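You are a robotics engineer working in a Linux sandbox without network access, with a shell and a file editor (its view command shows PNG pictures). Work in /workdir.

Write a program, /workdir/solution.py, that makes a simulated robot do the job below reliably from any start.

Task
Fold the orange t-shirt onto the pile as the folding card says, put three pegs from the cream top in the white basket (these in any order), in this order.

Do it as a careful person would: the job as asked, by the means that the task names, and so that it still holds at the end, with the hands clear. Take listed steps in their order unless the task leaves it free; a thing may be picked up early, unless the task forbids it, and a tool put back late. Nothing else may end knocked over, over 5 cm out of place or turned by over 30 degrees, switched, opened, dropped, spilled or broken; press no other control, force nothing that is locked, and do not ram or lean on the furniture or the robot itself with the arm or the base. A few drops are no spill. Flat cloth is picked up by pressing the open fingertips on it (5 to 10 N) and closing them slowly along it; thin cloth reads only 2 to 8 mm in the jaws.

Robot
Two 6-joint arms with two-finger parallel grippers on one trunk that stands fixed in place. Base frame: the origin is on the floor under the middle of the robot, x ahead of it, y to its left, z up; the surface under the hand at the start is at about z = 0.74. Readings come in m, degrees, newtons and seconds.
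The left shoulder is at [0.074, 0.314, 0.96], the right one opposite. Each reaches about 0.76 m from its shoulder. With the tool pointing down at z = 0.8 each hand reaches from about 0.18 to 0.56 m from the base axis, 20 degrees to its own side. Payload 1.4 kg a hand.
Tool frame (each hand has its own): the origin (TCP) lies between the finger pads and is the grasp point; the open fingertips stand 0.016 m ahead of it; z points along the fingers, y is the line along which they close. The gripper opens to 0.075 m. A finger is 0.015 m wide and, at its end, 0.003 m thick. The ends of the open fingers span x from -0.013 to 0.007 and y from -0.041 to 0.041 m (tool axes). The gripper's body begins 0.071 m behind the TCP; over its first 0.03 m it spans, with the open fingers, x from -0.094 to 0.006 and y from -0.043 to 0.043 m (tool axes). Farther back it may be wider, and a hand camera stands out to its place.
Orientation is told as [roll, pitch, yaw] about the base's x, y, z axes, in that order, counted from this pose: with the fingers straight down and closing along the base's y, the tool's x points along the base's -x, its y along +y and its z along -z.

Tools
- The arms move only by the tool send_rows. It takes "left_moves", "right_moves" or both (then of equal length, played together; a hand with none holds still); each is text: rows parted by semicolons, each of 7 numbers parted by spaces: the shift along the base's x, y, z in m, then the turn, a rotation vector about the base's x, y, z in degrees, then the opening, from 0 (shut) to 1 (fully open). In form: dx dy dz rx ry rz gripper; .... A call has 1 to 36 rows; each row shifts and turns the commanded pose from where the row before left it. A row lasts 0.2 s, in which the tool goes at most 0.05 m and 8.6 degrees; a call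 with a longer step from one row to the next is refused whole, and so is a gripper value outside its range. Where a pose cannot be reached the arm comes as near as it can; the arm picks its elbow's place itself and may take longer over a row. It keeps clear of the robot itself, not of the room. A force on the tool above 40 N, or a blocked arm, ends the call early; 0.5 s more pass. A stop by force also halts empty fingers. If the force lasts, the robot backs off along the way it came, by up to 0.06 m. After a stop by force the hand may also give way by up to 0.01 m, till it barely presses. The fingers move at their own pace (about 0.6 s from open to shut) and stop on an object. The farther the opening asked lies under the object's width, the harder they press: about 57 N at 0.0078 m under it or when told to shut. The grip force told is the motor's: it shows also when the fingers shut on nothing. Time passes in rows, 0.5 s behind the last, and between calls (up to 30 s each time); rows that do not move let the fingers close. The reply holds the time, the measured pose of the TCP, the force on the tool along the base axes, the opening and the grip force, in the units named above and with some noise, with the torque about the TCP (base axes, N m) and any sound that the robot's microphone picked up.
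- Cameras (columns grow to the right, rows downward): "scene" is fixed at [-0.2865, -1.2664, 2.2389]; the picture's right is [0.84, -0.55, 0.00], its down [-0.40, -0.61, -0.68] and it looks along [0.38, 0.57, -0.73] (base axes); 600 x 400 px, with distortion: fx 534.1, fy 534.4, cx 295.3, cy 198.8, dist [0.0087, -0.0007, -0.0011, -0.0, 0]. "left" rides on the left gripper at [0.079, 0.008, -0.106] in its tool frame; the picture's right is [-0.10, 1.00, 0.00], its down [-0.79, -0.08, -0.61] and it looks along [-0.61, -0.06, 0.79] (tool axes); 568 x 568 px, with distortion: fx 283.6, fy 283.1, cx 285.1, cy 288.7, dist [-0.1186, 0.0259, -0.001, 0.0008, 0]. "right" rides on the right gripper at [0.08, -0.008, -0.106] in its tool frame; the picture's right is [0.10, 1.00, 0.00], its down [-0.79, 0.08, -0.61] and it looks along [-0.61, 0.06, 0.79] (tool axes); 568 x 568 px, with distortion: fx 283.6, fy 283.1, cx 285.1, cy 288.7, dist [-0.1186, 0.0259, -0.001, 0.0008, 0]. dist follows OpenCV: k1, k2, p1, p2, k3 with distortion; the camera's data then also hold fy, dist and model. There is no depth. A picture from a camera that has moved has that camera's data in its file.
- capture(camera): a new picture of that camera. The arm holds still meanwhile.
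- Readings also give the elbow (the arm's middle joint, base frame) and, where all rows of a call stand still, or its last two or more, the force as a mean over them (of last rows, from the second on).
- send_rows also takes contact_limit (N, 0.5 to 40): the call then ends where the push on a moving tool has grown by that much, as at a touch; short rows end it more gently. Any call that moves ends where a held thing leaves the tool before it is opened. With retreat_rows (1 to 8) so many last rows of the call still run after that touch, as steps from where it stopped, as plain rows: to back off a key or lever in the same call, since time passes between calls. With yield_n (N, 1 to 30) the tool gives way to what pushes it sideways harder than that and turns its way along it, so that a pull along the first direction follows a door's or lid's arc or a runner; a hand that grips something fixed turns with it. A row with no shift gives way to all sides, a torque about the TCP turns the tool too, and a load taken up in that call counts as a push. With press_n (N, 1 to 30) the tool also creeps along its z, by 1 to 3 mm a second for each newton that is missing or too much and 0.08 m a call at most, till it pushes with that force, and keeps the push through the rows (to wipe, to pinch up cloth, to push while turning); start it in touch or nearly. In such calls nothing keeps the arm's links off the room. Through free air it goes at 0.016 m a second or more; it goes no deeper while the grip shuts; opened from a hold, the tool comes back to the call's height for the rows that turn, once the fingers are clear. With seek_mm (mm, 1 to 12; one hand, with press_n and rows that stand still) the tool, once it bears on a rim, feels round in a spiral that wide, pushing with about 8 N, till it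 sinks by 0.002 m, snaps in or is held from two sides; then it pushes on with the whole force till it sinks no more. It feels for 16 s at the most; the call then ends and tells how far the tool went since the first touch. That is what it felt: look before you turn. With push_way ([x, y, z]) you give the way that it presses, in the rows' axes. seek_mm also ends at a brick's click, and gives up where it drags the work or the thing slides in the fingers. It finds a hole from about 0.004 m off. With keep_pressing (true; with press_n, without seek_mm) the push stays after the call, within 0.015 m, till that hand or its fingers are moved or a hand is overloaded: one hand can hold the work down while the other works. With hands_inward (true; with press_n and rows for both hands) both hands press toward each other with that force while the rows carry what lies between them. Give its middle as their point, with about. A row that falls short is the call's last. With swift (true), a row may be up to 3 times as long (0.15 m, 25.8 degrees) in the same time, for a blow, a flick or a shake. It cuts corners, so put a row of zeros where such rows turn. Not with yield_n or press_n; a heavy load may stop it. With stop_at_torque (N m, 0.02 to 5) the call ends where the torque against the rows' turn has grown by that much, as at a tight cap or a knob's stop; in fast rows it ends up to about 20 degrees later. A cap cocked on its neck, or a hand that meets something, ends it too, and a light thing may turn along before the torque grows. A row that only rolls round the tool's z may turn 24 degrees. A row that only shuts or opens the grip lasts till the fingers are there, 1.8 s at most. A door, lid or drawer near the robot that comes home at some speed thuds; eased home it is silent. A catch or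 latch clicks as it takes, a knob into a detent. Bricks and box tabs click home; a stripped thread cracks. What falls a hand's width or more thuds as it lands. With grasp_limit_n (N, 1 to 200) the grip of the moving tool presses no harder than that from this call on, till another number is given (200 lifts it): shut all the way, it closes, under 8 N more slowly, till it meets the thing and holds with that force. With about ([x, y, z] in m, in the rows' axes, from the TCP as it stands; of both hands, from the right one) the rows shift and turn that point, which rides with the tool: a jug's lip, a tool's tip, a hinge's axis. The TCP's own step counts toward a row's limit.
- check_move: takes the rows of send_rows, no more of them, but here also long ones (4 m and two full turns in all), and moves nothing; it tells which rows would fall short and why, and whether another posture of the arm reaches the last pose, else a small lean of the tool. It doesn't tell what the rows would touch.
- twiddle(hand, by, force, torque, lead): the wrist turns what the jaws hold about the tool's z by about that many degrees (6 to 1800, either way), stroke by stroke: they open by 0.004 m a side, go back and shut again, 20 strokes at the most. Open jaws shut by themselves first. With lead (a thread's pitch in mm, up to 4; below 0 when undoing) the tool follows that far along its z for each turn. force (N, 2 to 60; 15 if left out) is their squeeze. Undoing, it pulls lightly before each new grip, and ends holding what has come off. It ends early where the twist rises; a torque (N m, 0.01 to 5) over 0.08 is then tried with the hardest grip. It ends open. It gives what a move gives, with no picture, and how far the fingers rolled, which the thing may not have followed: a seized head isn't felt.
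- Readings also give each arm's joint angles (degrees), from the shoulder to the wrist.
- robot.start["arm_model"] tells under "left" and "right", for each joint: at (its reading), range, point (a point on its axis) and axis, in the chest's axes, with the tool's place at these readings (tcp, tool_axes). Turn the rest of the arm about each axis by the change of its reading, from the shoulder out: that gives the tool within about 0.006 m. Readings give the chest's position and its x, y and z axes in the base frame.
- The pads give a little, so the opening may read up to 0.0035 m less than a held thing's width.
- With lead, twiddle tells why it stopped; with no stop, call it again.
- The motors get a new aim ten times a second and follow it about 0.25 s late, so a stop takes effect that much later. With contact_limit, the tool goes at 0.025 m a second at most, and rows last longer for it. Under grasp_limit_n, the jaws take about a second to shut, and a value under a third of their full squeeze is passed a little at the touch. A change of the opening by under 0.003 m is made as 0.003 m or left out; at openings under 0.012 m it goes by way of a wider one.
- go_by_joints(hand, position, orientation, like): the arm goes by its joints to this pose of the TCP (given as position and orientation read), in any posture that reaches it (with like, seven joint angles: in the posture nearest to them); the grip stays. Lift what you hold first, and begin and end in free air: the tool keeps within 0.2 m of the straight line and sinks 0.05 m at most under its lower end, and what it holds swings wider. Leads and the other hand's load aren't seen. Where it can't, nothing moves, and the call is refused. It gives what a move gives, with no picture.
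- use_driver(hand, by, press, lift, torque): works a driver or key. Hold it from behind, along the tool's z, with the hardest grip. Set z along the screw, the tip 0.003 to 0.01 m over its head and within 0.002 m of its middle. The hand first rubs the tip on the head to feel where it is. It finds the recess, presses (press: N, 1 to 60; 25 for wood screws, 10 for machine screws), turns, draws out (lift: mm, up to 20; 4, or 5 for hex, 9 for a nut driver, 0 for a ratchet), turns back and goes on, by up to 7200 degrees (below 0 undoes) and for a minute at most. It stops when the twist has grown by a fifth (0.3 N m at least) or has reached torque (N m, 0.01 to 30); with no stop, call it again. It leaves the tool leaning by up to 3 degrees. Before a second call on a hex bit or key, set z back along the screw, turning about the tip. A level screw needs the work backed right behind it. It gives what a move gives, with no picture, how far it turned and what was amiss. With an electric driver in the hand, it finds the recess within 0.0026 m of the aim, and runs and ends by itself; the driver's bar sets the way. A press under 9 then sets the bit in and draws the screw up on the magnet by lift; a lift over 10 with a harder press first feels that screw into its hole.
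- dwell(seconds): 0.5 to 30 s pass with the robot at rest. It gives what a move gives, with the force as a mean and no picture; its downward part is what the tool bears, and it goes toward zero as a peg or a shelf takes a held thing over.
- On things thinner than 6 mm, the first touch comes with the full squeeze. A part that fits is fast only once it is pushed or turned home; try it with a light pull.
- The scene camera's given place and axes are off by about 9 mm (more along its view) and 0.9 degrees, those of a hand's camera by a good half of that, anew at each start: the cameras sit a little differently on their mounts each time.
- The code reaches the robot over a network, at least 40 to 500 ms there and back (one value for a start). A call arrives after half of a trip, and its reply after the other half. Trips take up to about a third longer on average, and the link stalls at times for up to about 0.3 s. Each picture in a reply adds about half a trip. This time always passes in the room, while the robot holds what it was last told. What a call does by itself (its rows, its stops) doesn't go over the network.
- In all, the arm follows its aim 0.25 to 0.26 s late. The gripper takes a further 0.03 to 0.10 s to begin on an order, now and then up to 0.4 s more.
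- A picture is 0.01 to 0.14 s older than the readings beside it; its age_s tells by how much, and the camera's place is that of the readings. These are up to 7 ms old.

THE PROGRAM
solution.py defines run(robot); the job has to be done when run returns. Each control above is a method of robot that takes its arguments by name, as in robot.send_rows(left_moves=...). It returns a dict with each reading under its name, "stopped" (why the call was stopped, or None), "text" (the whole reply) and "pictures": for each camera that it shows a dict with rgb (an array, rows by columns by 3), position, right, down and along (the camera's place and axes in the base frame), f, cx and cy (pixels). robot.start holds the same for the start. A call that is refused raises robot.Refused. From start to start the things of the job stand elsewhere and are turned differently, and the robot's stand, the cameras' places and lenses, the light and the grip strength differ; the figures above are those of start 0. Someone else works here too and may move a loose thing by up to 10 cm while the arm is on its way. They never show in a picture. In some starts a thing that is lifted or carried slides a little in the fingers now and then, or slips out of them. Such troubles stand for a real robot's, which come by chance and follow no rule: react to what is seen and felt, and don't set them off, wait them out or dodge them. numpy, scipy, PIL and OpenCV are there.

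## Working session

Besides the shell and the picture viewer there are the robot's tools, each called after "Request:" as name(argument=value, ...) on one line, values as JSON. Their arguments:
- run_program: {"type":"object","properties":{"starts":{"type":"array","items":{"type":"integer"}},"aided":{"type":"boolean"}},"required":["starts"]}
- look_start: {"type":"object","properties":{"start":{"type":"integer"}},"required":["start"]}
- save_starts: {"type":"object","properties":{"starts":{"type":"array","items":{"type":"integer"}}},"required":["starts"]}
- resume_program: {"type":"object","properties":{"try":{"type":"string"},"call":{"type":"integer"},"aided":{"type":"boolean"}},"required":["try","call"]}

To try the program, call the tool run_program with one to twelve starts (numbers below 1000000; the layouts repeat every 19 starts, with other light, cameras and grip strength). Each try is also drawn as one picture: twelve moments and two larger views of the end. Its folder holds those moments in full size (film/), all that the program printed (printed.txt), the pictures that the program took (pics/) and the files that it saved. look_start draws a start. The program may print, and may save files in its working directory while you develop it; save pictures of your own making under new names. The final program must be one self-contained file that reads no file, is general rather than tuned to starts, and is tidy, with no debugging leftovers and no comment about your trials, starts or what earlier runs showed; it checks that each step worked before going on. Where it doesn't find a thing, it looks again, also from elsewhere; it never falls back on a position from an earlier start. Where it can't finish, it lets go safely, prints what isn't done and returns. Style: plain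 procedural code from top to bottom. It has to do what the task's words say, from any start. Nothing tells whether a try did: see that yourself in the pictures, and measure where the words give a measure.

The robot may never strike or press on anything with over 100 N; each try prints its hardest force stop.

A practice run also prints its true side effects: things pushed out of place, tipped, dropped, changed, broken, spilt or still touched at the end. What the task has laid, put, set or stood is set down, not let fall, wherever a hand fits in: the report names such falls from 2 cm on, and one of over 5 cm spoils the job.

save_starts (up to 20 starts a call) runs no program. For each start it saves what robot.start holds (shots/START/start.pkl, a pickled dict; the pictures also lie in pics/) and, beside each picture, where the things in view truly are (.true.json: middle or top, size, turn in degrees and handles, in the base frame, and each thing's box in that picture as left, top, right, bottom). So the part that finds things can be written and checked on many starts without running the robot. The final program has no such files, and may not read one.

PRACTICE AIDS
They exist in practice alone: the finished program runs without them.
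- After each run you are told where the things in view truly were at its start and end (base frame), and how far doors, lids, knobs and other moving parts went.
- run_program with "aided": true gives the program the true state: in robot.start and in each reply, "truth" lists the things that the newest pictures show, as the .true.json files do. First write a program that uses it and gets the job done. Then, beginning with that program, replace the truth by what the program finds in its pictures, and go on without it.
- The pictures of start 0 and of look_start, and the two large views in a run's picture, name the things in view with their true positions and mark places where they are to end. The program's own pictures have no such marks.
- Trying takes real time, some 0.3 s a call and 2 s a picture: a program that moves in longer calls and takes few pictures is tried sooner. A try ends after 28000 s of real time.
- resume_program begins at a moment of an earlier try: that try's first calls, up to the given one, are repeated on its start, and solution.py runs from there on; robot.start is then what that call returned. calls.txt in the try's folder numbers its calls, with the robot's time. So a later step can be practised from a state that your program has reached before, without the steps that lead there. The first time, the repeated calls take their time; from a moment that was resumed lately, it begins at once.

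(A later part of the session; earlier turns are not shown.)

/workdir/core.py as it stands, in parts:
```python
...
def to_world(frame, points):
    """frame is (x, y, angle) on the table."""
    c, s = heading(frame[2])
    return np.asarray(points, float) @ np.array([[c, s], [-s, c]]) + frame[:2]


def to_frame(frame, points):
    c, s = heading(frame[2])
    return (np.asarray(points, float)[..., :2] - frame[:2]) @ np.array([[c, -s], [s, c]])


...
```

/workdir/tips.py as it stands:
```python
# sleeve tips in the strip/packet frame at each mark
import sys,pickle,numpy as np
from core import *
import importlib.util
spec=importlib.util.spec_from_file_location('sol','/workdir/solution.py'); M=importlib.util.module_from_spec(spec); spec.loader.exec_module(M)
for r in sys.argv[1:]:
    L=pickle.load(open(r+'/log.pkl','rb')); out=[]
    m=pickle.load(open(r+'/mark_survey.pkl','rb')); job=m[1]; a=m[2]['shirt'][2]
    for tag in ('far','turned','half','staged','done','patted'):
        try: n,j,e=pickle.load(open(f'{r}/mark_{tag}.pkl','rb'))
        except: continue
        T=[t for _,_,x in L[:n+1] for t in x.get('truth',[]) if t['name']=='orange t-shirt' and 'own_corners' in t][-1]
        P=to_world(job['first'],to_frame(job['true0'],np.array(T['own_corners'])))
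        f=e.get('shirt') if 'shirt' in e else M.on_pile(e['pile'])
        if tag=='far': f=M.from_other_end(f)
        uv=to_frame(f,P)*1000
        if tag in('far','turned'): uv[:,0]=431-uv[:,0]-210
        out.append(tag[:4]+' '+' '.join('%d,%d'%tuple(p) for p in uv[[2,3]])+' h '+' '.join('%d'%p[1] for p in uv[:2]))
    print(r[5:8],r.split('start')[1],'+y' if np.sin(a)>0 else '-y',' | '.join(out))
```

```bash
cd /workdir && for r in runs/018_* runs/019_* runs/020_* runs/021_*; do echo -n "${r:5:3} ${r#*start} "; grep -h "^variant" $r/say.txt | cut -c9-200; done; python3 tips.py runs/018_* 2>&1 | cut -c1-220; ls old | tr '\n' ' '; sed -n '/def half_fold/,$p' old/half_019.py 2>/dev/null | head -40; cat runs/022_start32/say.txt | grep -E "MARK|^  #" | awk '/MARK/{print last; print} {last=$0}' | cut -c1-70
```

```text
018 27 {'close': 'limit', 'h': 0.2, 'pull': 0.115, 'power': 3.0, 'open': 0.04, 'roll': 0.22, 'least': 0.0045, 'lift': 0.05, 'ending': ((0.0, 0.05), (-0.01, 0.035), (-0.018, 0.02), (-0.015, 0.014), (-
018 33 {'close': 'rows', 'h': 0.2, 'pull': 0.115, 'power': 2.0, 'open': 0.04, 'roll': 0.15, 'least': 0.0045, 'lift': 0.05, 'ending': ((-0.024, 0.05), (-0.018, 0.038), (-0.011, 0.026), (-0.005, 0.016)
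018 36 {'close': 'rows', 'h': 0.2, 'pull': 0.115, 'power': 1.3, 'open': 0.04, 'roll': 0.1, 'least': 0.0045, 'lift': 0.05, 'ending': ((-0.024, 0.05), (-0.018, 0.038), (-0.011, 0.026), (-0.005, 0.016),
018 38 {'close': 'rows', 'h': 0.2, 'pull': 0.115, 'power': 2.0, 'open': 0.04, 'roll': 0.15, 'least': 0.0045, 'lift': 0.05, 'ending': ((0.0, 0.05), (-0.01, 0.035), (-0.018, 0.02), (-0.015, 0.014), (-0
018 40 {'close': 'limit', 'h': 0.2, 'pull': 0.115, 'power': 1.5, 'open': 0.04, 'roll': 0.15, 'least': 0.0045, 'lift': 0.05, 'ending': ((0.0, 0.05), (-0.01, 0.035), (-0.018, 0.02), (-0.015, 0.014), (-
018 60 {'close': 'limit', 'h': 0.2, 'pull': 0.115, 'power': 2.0, 'open': 0.04, 'roll': 0.15, 'least': 0.0045, 'lift': 0.05, 'ending': ((-0.024, 0.05), (-0.018, 0.038), (-0.011, 0.026), (-0.005, 0.016
019 27 {'flap roll': 0.05, 'sleeve z': 0.009, 'far v': 0.045, 'together': True, 'shoulder roll': 0.14, 'shoulder least': 0.002, 'h': 0.2, 'pull': 0.115, 'short': 0.012, 'power': 2.0, 'spread': 0.004,
019 33 {'flap roll': 0.0, 'sleeve z': 0.009, 'far v': 0.045, 'together': False, 'shoulder roll': 0.06, 'shoulder least': 0.002, 'h': 0.2, 'pull': 0.115, 'short': 0.012, 'power': 2.0, 'spread': 0.004,
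019 36 {'flap roll': 0.05, 'sleeve z': 0.009, 'far v': 0.045, 'together': False, 'shoulder roll': 0.1, 'shoulder least': 0.002, 'h': 0.2, 'pull': 0.115, 'short': 0.012, 'power': 2.0, 'spread': 0.004,
019 38 {'flap roll': 0.05, 'sleeve z': 0.009, 'far v': 0.045, 'together': False, 'shoulder roll': 0.06, 'shoulder least': 0.002, 'h': 0.2, 'pull': 0.115, 'short': 0.012, 'power': 2.0, 'spread': 0.004
019 40 {'flap roll': 0.0, 'sleeve z': 0.009, 'far v': 0.045, 'together': True, 'shoulder roll': 0.07, 'shoulder least': 0.002, 'h': 0.2, 'pull': 0.115, 'short': 0.012, 'power': 2.0, 'spread': 0.004, 
019 60 {'flap roll': 0.0, 'sleeve z': 0.009, 'far v': 0.045, 'together': True, 'shoulder roll': 0.1, 'shoulder least': 0.002, 'h': 0.2, 'pull': 0.115, 'short': 0.012, 'power': 2.0, 'spread': 0.004, '
020 20 {'shoulder roll': 0.07, 'h': 0.215, 'landing': 0.304, 'power': 3.0, 'spread': 0.004, 'lift': 0.1, 'pile u': 0.002, 'pile v': -0.012, 'pile turn': 0.03, 'cloth': True}
020 24 {'shoulder roll': 0.07, 'h': 0.215, 'landing': 0.29, 'power': 2.0, 'spread': 0.004, 'lift': 0.1, 'pile u': 0.002, 'pile v': -0.012, 'pile turn': 0.03, 'cloth': True}
020 26 {'shoulder roll': 0.07, 'h': 0.23, 'landing': 0.3, 'power': 2.5, 'spread': 0.004, 'lift': 0.1, 'pile u': 0.002, 'pile v': -0.012, 'pile turn': 0.03, 'cloth': True}
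020 29 {'shoulder roll': 0.07, 'h': 0.215, 'landing': 0.285, 'power': 3.0, 'spread': 0.004, 'lift': 0.1, 'pile u': 0.002, 'pile v': -0.012, 'pile turn': 0.03, 'cloth': True}
020 31 {'shoulder roll': 0.07, 'h': 0.23, 'landing': 0.285, 'power': 3.0, 'spread': 0.004, 'lift': 0.1, 'pile u': 0.002, 'pile v': -0.012, 'pile turn': 0.03, 'cloth': True}
020 42 {'shoulder roll': 0.07, 'h': 0.2, 'landing': 0.304, 'power': 2.0, 'spread': 0.004, 'lift': 0.1, 'pile u': 0.002, 'pile v': -0.012, 'pile turn': 0.03, 'cloth': True}
021 43 {'shoulder roll': 0.06, 'h': 0.22, 'landing': 0.288, 'power': 3.0, 'spread': 0.004, 'lift': 0.1, 'tow u': 0.11, 'off': 0.005, 'twist z': 0.006, 'cloth': True}
021 45 {'shoulder roll': 0.06, 'h': 0.22, 'landing': 0.288, 'power': 3.0, 'spread': 0.004, 'lift': 0.1, 'tow u': 0.11, 'off': 0.005, 'twist z': 0.006, 'cloth': True}
021 47 {'shoulder roll': 0.06, 'h': 0.22, 'landing': 0.288, 'power': 3.0, 'spread': 0.004, 'lift': 0.1, 'tow u': 0.11, 'off': 0.005, 'twist z': 0.006, 'cloth': True}
021 48 {'shoulder roll': 0.06, 'h': 0.22, 'landing': 0.288, 'power': 3.0, 'spread': 0.004, 'lift': 0.1, 'tow u': 0.11, 'off': 0.005, 'twist z': 0.006, 'cloth': True}
021 51 {'shoulder roll': 0.06, 'h': 0.22, 'landing': 0.288, 'power': 3.0, 'spread': 0.004, 'lift': 0.1, 'tow u': 0.11, 'off': 0.005, 'twist z': 0.006, 'cloth': True}
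021 54 {'shoulder roll': 0.06, 'h': 0.22, 'landing': 0.288, 'power': 3.0, 'spread': 0.004, 'lift': 0.1, 'tow u': 0.11, 'off': 0.005, 'twist z': 0.006, 'cloth': True}
018 27 -y far 133,20 121,-26 h 32 -37 | turn 135,15 123,-32 h 18 -29 | half 112,-45 122,-15 h 33 -36 | stag 117,-39 126,-10 h 37 -34
018 33 +y far 123,24 127,-22 h 36 -30 | turn 124,30 126,-16 h 49 -30 | half 81,20 86,29 h 44 -31 | stag 82,20 85,29 h 42 -31 | done 104,2 107,12 h 44 -58
018 36 +y far 132,22 126,-4 h 41 -34 | turn 137,25 130,-4 h 25 -14 | half 90,5 52,57 h 36 -37 | stag 92,4 52,48 h 35 -38 | done 94,11 47,63 h 56 -19
018 38 +y far 121,29 137,-19 h 36 -27 | turn 121,33 136,-15 h 34 -15
018 40 +y far 126,22 131,-25 h 39 -36 | turn 124,29 128,-20 h 49 -25 | half 86,28 97,-2 h 55 -26 | stag 84,30 97,1 h 49 -28 | done 119,19 128,-13 h 35 -61
018 60 -y far 133,23 121,-22 h 35 -41 | turn 133,19 121,-29 h 22 -35 | half 98,-24 122,43 h 37 -44 | stag 102,-20 129,43 h 38 -42 | done 96,-20 118,59 h 58 -33
cloth.py cloth_018.py cloth_019.py cloth_020.py cloth_021.py cloth_022.py consts_018.py consts_020.py consts_021.py consts_022.py core.py core_018.py core_019.py core_020.py core_021.py core_022.py dev.py dev_018.py dev_021.py e1.py e10.py e11.py e12.py e13.py e2.py e3.py e4.py e5.py e6.py e7.py e8.py e9.py exp_018.py exp_019.py exp_020.py exp_021.py exp_022.py fit1.py fit2.py fit3.py fit4.py fit5.py fold.py fold_018.py fold_019.py fold_020.py fold_021.py fold_022.py half.py half_018.py half_019.py half_020.py half_021.py half_022.py mock.py pegs_019.py pegs_020.py pegs_021.py pegs_022.py see_019.py see_020.py see_021.py see_022.py t1.py t2.py t3.py t4.py t5.py tow.py xfer.py xfer_018.py xfer_019.py xfer_020.py xfer_021.py xfer_022.py def half_fold(job, strip):
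    """Lifts the shoulders, which draws the hem nearer, and lays them over the hem; returns the packet's frame."""
    if VAR["together"]:
        pinch(job, HANDS, lambda hand, attempt: shoulder_grasp(job, strip, hand, attempt, 0.38), VAR["shoulder least"])
    else:
        pinch(job, ["left"], lambda hand, attempt: shoulder_grasp(job, strip, hand, attempt, 0.0), VAR["shoulder least"])
        move(job, (FAST, {"left": (at(true_pose(job, "left")[0], CLOTH + 0.008), side_by_side(strip, 0, 0, 0.68)["left"][1], 0.0)}))
        pinch(job, ["right"], lambda hand, attempt: shoulder_grasp(job, strip, hand, attempt, 0.0), VAR["shoulder least"])
    held = {hand: true_pose(job, hand) for hand in HANDS}
    first = np.mean([to_frame(strip, tip)[0] for tip, _ in held.values()])
    landing = SHOULDERS - VAR["pull"] - VAR["short"]
    way = [(first, z) for z in np.linspace(0.014, VAR["h"], 9)]
    for share in np.linspace(0, 1, 15)[1:]:
        way.append((first + share * (landing - first), 0.017 + (VAR["h"] - 0.017) * (1 - share ** VAR["power"])))
    paths = {hand: [] for hand in HANDS}
    for i, (u, z) in enumerate(way, 1):
        for hand, (tip, axes) in side_by_side(strip, u, CLOTH + z, 0.42).items():
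            tip = tip + at(SIDE[hand] * VAR["spread"] * min(i / 8, 1) * heading(strip[2] + np.pi / 2), 0)
            axes = between(held[hand] + (0,), (tip, axes, 0), min(i / 4, 1))[1]
            paths[hand].append(within_reach(job, hand, tip, axes, 0.7) + (0.0,))
    carry(job, {hand: path[:9] for hand, path in paths.items()})  # dev
    snap(job, "up", *HANDS)
    paths = {hand: path[9:] for hand, path in paths.items()}  # dev
    carry(job, paths)
    say("half end", *miss(job, HANDS))
    let_go(job, HANDS, heading(strip[2]))
    return np.r_[to_world(strip, [landing - 0.18, 0]), strip[2]]
  #23 send_rows [] t=25.5 wall=87 stop=None | l [0.4409, 0.4071, 0.982
MARK survey call 25
  #34 send_rows [] t=45.6 wall=236 stop=None | l [0.4164, 0.0195, 0.95
MARK near call 36
  #42 send_rows [] t=57.5 wall=319 stop=None | l [0.2756, 0.0635, 0.97
MARK slid call 44
  #50 send_rows [] t=74.3 wall=456 stop=None | l [0.2919, 0.0615, 0.96
MARK far call 52
  #58 send_rows [] t=90.6 wall=580 stop=None | l [0.318, 0.0141, 0.969
MARK turned call 60
  #66 send_rows [] t=110.7 wall=744 stop=None | l [0.4101, 0.0114, 0.9
MARK half call 68
  #74 send_rows [] t=123.7 wall=818 stop=None | l [0.4431, 0.0292, 0.9
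MARK staged call 76
  #88 send_rows [] t=147.0 wall=1022 stop=None | r [0.4103, -0.5342, 0
MARK done call 89
  #91 send_rows [] t=161.0 wall=1150 stop=None | r [0.5419, -0.4957, 0
MARK patted call 91
```

```bash
cd /workdir && cat > up.py <<'E'
import sys,pickle,numpy as np
from core import *
np.set_printoptions(precision=0,suppress=True,linewidth=200)
for r in sys.argv[1:]:
    L=pickle.load(open(r+'/log.pkl','rb'))
    try: n0,job,e=pickle.load(open(f'{r}/mark_turned.pkl','rb')); n1=pickle.load(open(f'{r}/mark_half.pkl','rb'))[0]
    except: continue
    print(r); last=None
    for k in range(n0,n1+1):
        for t in L[k][2].get('truth',[]):
            if t['name']=='orange t-shirt' and 'own_corners' in t and t['own_corners']!=last:
                last=t['own_corners']; C=np.array(t['own_corners']+[t['neck']]); P=to_frame(e['shirt'],to_world(job['first'],to_frame(job['true0'],C)))
                print('  ',k,*[np.r_[p,z-.74]*1000 for p,z in zip(P,C[:,2])])
E
python3 up.py runs/019_* runs/018_*
```

```text
runs/019_start27
   69 [421.  18.  17.] [425. -40.  18.] [96. 59. 21.] [105. -26.  15.] [ 2. -8.  2.]
   71 [421.  18.  17.] [425. -40.  18.] [96. 59. 21.] [104. -26.  15.] [ 2. -8.  2.]
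   72 [388.  32.  17.] [396. -30.  18.] [64. 55. 21.] [ 74. -31.  17.] [-11. -11.   4.]
   73 [292.  23.  17.] [301. -38.  18.] [ 49.  44. 143.] [ 34. -34. 132.] [-17. -12. 207.]
   74 [292.  23.  17.] [301. -38.  18.] [ 47.  48. 142.] [ 34. -35. 132.] [-14. -11. 205.]
   75 [291.  23.  17.] [300. -38.  18.] [ 46.  48. 141.] [ 34. -35. 132.] [-14. -11. 204.]
   76 [301.  30.  13.] [311. -33.  16.] [240.  41.  10.] [236. -46.  16.] [292. -16.  37.]
   77 [305.  30.  14.] [318. -35.  15.] [243.  39.  10.] [241. -47.  16.] [329. -16.   2.]
runs/019_start33
   66 [426.  34.  24.] [422. -15.  24.] [96. 33. 17.] [ 87. -23.  12.] [ 0. -2.  2.]
   67 [426.  34.  24.] [422. -15.  24.] [96. 33. 18.] [ 87. -23.  12.] [ 0. -2.  2.]
   68 [426.  34.  24.] [422. -15.  24.] [96. 34. 17.] [ 87. -23.  12.] [ 0. -2.  2.]
   69 [418.  34.  25.] [417. -12.  24.] [88. 37. 15.] [ 82. -21.  12.] [4. 6. 8.]
   70 [414.  35.  25.] [413. -13.  24.] [87. 41. 17.] [ 76. -16.  12.] [ 5. 20. 23.]
   71 [414.  35.  25.] [413. -13.  25.] [87. 40. 17.] [ 77. -15.  12.] [ 4. 18. 23.]
   72 [414.  35.  25.] [413. -13.  24.] [87. 40. 17.] [ 77. -16.  11.] [ 5. 18. 21.]
   73 [407.  27.  24.] [404. -21.  24.] [85. 41. 17.] [ 72. -14.  12.] [ 6. 16. 22.]
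   74 [302.  26.  24.] [299. -20.  23.] [ 54.  44. 142.] [ 51. -20. 156.] [  7.  12. 214.]
   75 [300.  25.  24.] [296. -20.  24.] [ 50.  45. 142.] [ 47. -20. 154.] [  7.  12. 214.]
   76 [300.  25.  24.] [296. -20.  24.] [ 49.  45. 142.] [ 48. -19. 155.] [  7.  13. 213.]
   77 [314.  26.  24.] [312. -15.  13.] [243.  32.  34.] [243.  60.  15.] [282.  13.  37.]
   78 [316.  23.  17.] [314. -16.   8.] [243.  32.  35.] [244.  59.  16.] [345.  16.  21.]
runs/019_start36
   68 [429.  34.  17.] [417.  -9.  17.] [92. 36. 16.] [ 92. -38.  15.] [2. 2. 2.]
   70 [429.  34.  17.] [417.  -9.  17.] [92. 36. 15.] [ 91. -38.  15.] [2. 2. 2.]
   71 [420.  38.  17.] [409.  -4.  17.] [81. 39. 15.] [ 81. -36.  15.] [-1.  9.  2.]
   72 [420.  38.  17.] [409.  -4.  17.] [81. 42. 15.] [ 81. -34.  16.] [-7.  7.  2.]
   73 [420.  38.  17.] [409.  -4.  17.] [82. 42. 16.] [ 80. -34.  16.] [-7.  7.  2.]
   76 [403.  47.  17.] [394.   3.  17.] [67. 44. 16.] [ 67. -31.  15.] [-14.  15.   6.]
   77 [403.  47.  17.] [394.   3.  17.] [69. 46. 16.] [ 68. -30.  15.] [-14.  17.   6.]
   80 [393.  32.  17.] [381. -12.  18.] [61. 44. 16.] [ 56. -32.  16.] [-14.  13.  12.]
   82 [290.  15.  17.] [278. -28.  17.] [ 14.  32. 151.] [ 55. -25. 135.] [-22.  18. 203.]
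   83 [287.  16.  17.] [277. -28.  17.] [ 16.  31. 152.] [ 74. -20. 122.] [-23.  19. 202.]
   84 [284.  16.  17.] [274. -28.  17.] [ 18.  31. 151.] [ 69. 105.  43.] [-23.  20. 200.]
   85 [308.  18.  17.] [300. -22.  13.] [277. -15.   4.] [130. 100.   3.] [295.  19.  39.]
   86 [311.  16.  17.] [303. -22.  13.] [280. -15.   5.] [136. 103.   2.] [330.  20.   2.]
runs/019_start38
   72 [426.  36.  19.] [419. -13.  15.] [105.  51.   8.] [ 94. -34.  19.] [-0.  4.  2.]
   75 [421.  33.  19.] [415. -13.  15.] [97. 58.  9.] [ 87. -32.  19.] [-2. 13.  2.]
   76 [420.  33.  19.] [414. -13.  15.] [97. 59. 10.] [ 85. -27.  20.] [ 0. 15.  8.]
   77 [420.  33.  19.] [414. -13.  15.] [98. 59. 10.] [ 85. -27.  19.] [-1. 14.  8.]
   79 [414.  28.  18.] [408. -16.  15.] [94. 59. 12.] [ 79. -27.  19.] [ 2. 10. 17.]
   80 [302.  14.  18.] [295. -29.  15.] [ 41.  45. 148.] [ 69. -21. 154.] [ 12.  10. 209.]
   81 [302.  14.  18.] [294. -30.  15.] [ 40.  44. 148.] [ 67. -23. 154.] [ 12.  10. 209.]
   83 [312.  13.  12.] [305. -27.  10.] [256.  39.  29.] [260.  30.  15.] [287.  13.  33.]
   84 [313.  15.  11.] [306. -28.   8.] [259.  37.  30.] [262.  31.  16.] [342.  17.   2.]
runs/019_start40
   72 [425.  34.  18.] [427. -16.  18.] [100.  38.  18.] [ 92. -44.  16.] [ 1. -7.  2.]
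   74 [425.  34.  18.] [427. -16.  19.] [99. 39. 18.] [ 91. -44.  16.] [ 1. -8.  2.]
   75 [413.  28.  18.] [414. -21.  18.] [86. 41. 17.] [ 78. -41.  16.] [ 3. -7.  5.]
   76 [302.  26.  18.] [305. -23.  18.] [ 45.  35. 137.] [ 56. -42. 147.] [  5. -10. 201.]
   77 [301.  26.  18.] [304. -23.  18.] [ 44.  36. 137.] [ 54. -42. 146.] [  4.  -9. 201.]
   78 [300.  26.  18.] [303. -23.  18.] [ 42.  36. 137.] [ 53. -42. 146.] [  3.  -8. 202.]
   79 [310.  18.  18.] [308. -25.  13.] [253.  39.  18.] [242.  71.  13.] [287.  -4.  27.]
   80 [314.  18.  16.] [314. -25.  13.] [257.  38.  19.] [245.  71.  14.] [341.  -3.   2.]
   81 [314.  18.  17.] [314. -25.  13.] [257.  38.  19.] [245.  71.  14.] [341.  -3.   3.]
runs/019_start60
   66 [420.  14.  15.] [422. -39.  18.] [89. 13. 13.] [ 97. -33.  16.] [ 2. -9.  2.]
   68 [420.  14.  15.] [422. -39.  18.] [89. 13. 13.] [ 97. -34.  16.] [ 1. -9.  2.]
   69 [396.  20.  15.] [400. -32.  17.] [70. 10. 14.] [ 78. -36.  16.] [ -1. -11.   5.]
   70 [294.  18.  15.] [297. -34.  17.] [ 44.  15. 144.] [ 51. -33. 139.] [  1. -14. 201.]
   71 [292.  18.  15.] [295. -34.  17.] [ 44.  15. 143.] [ 47. -35. 138.] [  0. -14. 202.]
   72 [291.  18.  15.] [294. -34.  17.] [ 43.  15. 143.] [ 46. -35. 138.] [  0. -15. 202.]
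   73 [302.  16.  11.] [306. -31.  11.] [232. -10.  19.] [240. -36.  21.] [285. -16.  26.]
   74 [303.  15.  14.] [307. -27.  11.] [231.  -8.  19.] [239. -36.  21.] [325. -17.   2.]
runs/018_start27
   60 [416.  18.  24.] [423. -30.  18.] [85. 16. 19.] [ 98. -32.  14.] [ 1. -5.  2.]
   63 [409.  29.  24.] [416. -35.  17.] [79. 15. 18.] [ 90. -33.  13.] [-3. -8.  2.]
   64 [409.  29.  24.] [416. -35.  17.] [80. 15. 19.] [ 91. -34.  13.] [ 2. -1.  2.]
   65 [409.  29.  24.] [416. -35.  17.] [79. 16. 19.] [ 92. -33.  13.] [-2. -6.  2.]
   66 [409.  29.  24.] [416. -35.  17.] [79. 15. 19.] [ 92. -33.  13.] [-2. -6.  2.]
   67 [409.  29.  24.] [416. -35.  17.] [79. 15. 19.] [ 91. -34.  13.] [-2. -5.  2.]
   68 [409.  30.  24.] [416. -35.  17.] [77. 15. 19.] [ 90. -33.  14.] [-4. -8.  2.]
   69 [308.  32.  17.] [315. -36.  17.] [ 54.   7. 126.] [ 18. -24. 129.] [-31.  -7. 186.]
   70 [306.  32.  17.] [312. -36.  17.] [ 51.  10. 124.] [ 15. -21. 130.] [-32.  -6. 188.]
   71 [305.  32.  15.] [311. -39.  15.] [228. -43.  21.] [238. -15.   5.] [268. -18.  50.]
   72 [307.  31.  15.] [312. -39.  14.] [228. -43.  22.] [239. -15.   5.] [307. -30.  18.]
   73 [307.  31.  15.] [312. -39.  14.] [228. -44.  22.] [239. -15.   5.] [308. -28.  18.]
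runs/018_start33
   62 [426.  50.  21.] [423. -31.  18.] [96. 31.  8.] [ 94. -16.  12.] [-0.  2.  2.]
   63 [426.  50.  21.] [423. -31.  18.] [97. 31.  8.] [ 94. -16.  12.] [-0.  2.  2.]
   65 [426.  50.  21.] [423. -30.  18.] [96. 32.  8.] [ 93. -15.  12.] [2. 5. 3.]
   66 [424.  49.  21.] [423. -30.  18.] [94. 32.  8.] [ 91. -16.  12.] [-1.  5.  2.]
   67 [326.  44.  20.] [329. -34.  18.] [ 29.  15. 104.] [ 44. -23. 113.] [-35.  -8. 170.]
   68 [323.  44.  21.] [325. -35.  18.] [ 25.  14. 103.] [ 39. -21. 111.] [-39.  -7. 171.]
   69 [328.  36.  20.] [324. -41.  19.] [205.   9.   5.] [209.  17.  14.] [265.   6.  49.]
   70 [332.  30.  16.] [328. -46.  18.] [207.  10.   5.] [213.  19.  14.] [278.   8.   7.]
runs/018_start36
   63 [427.  25.  15.] [417. -14.  22.] [84. 25. 11.] [91. -4. 13.] [3. 6. 2.]
   65 [427.  25.  15.] [417. -15.  22.] [85. 25. 11.] [91. -4. 13.] [2. 5. 2.]
   66 [422.  27.  15.] [412. -19.  22.] [82. 25. 11.] [88. -4. 13.] [4. 2. 3.]
   67 [421.  28.  15.] [409. -23.  21.] [80. 26. 11.] [85. -4. 13.] [6. 1. 2.]
   68 [315.  21.  15.] [305. -55.  14.] [ 34.  18. 128.] [ 53. -16. 121.] [ -3.  -1. 200.]
   69 [311.  21.  15.] [301. -55.  14.] [ 34.  15. 129.] [ 52. -20. 117.] [  0.  -2. 200.]
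   70 [336.  26.  16.] [327. -50.  16.] [217. -13.   5.] [175.  36.  18.] [290.  -3.  28.]
   71 [337.  24.  16.] [327. -50.  13.] [217. -13.   5.] [176.  36.  18.] [309.  -0.   9.]
runs/018_start40
   60 [423.  49.  20.] [422. -26.  18.] [97. 30. 17.] [ 92. -21.  16.] [-1. -9.  2.]
   62 [423.  49.  20.] [422. -26.  18.] [97. 31. 17.] [ 92. -21.  16.] [  1. -10.   2.]
   63 [415.  57.  20.] [415. -20.  18.] [88. 30. 17.] [ 85. -22.  15.] [ -3. -12.   2.]
   64 [311.  46.  21.] [317. -30.  18.] [ 32.  14. 115.] [ 30. -25. 131.] [-39. -34. 177.]
   65 [310.  45.  21.] [315. -31.  18.] [ 29.  14. 115.] [ 29. -24. 131.] [-41. -32. 178.]
   66 [322.  48.  20.] [327. -36.  18.] [213.  18.  13.] [225. -13.   7.] [280. -18.  17.]
   67 [325.  45.  18.] [328. -37.  18.] [214.  18.  13.] [225. -13.   6.] [276. -17.   5.]
runs/018_start60
   60 [430.  23.  20.] [426. -36.  20.] [88. 19. 25.] [ 99. -29.  19.] [ 3. -1.  2.]
   62 [430.  24.  20.] [426. -36.  20.] [88. 19. 25.] [ 99. -29.  19.] [ 3. -1.  2.]
   63 [418.  39.  17.] [416. -37.  20.] [78. 19. 25.] [ 92. -29.  19.] [-5. -2.  2.]
   64 [318.  32.  15.] [318. -44.  20.] [ 61.  10. 128.] [ 34. -31. 127.] [-40. -20. 176.]
   65 [317.  32.  15.] [317. -44.  20.] [ 60.  10. 127.] [ 33. -31. 127.] [-41. -19. 177.]
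   66 [320.  33.  15.] [321. -53.  21.] [215. -33.   6.] [238.  35.  16.] [274. -23.  54.]
   67 [321.  33.  15.] [322. -49.  20.] [216. -34.   7.] [238.  35.  16.] [302. -30.  18.]
```

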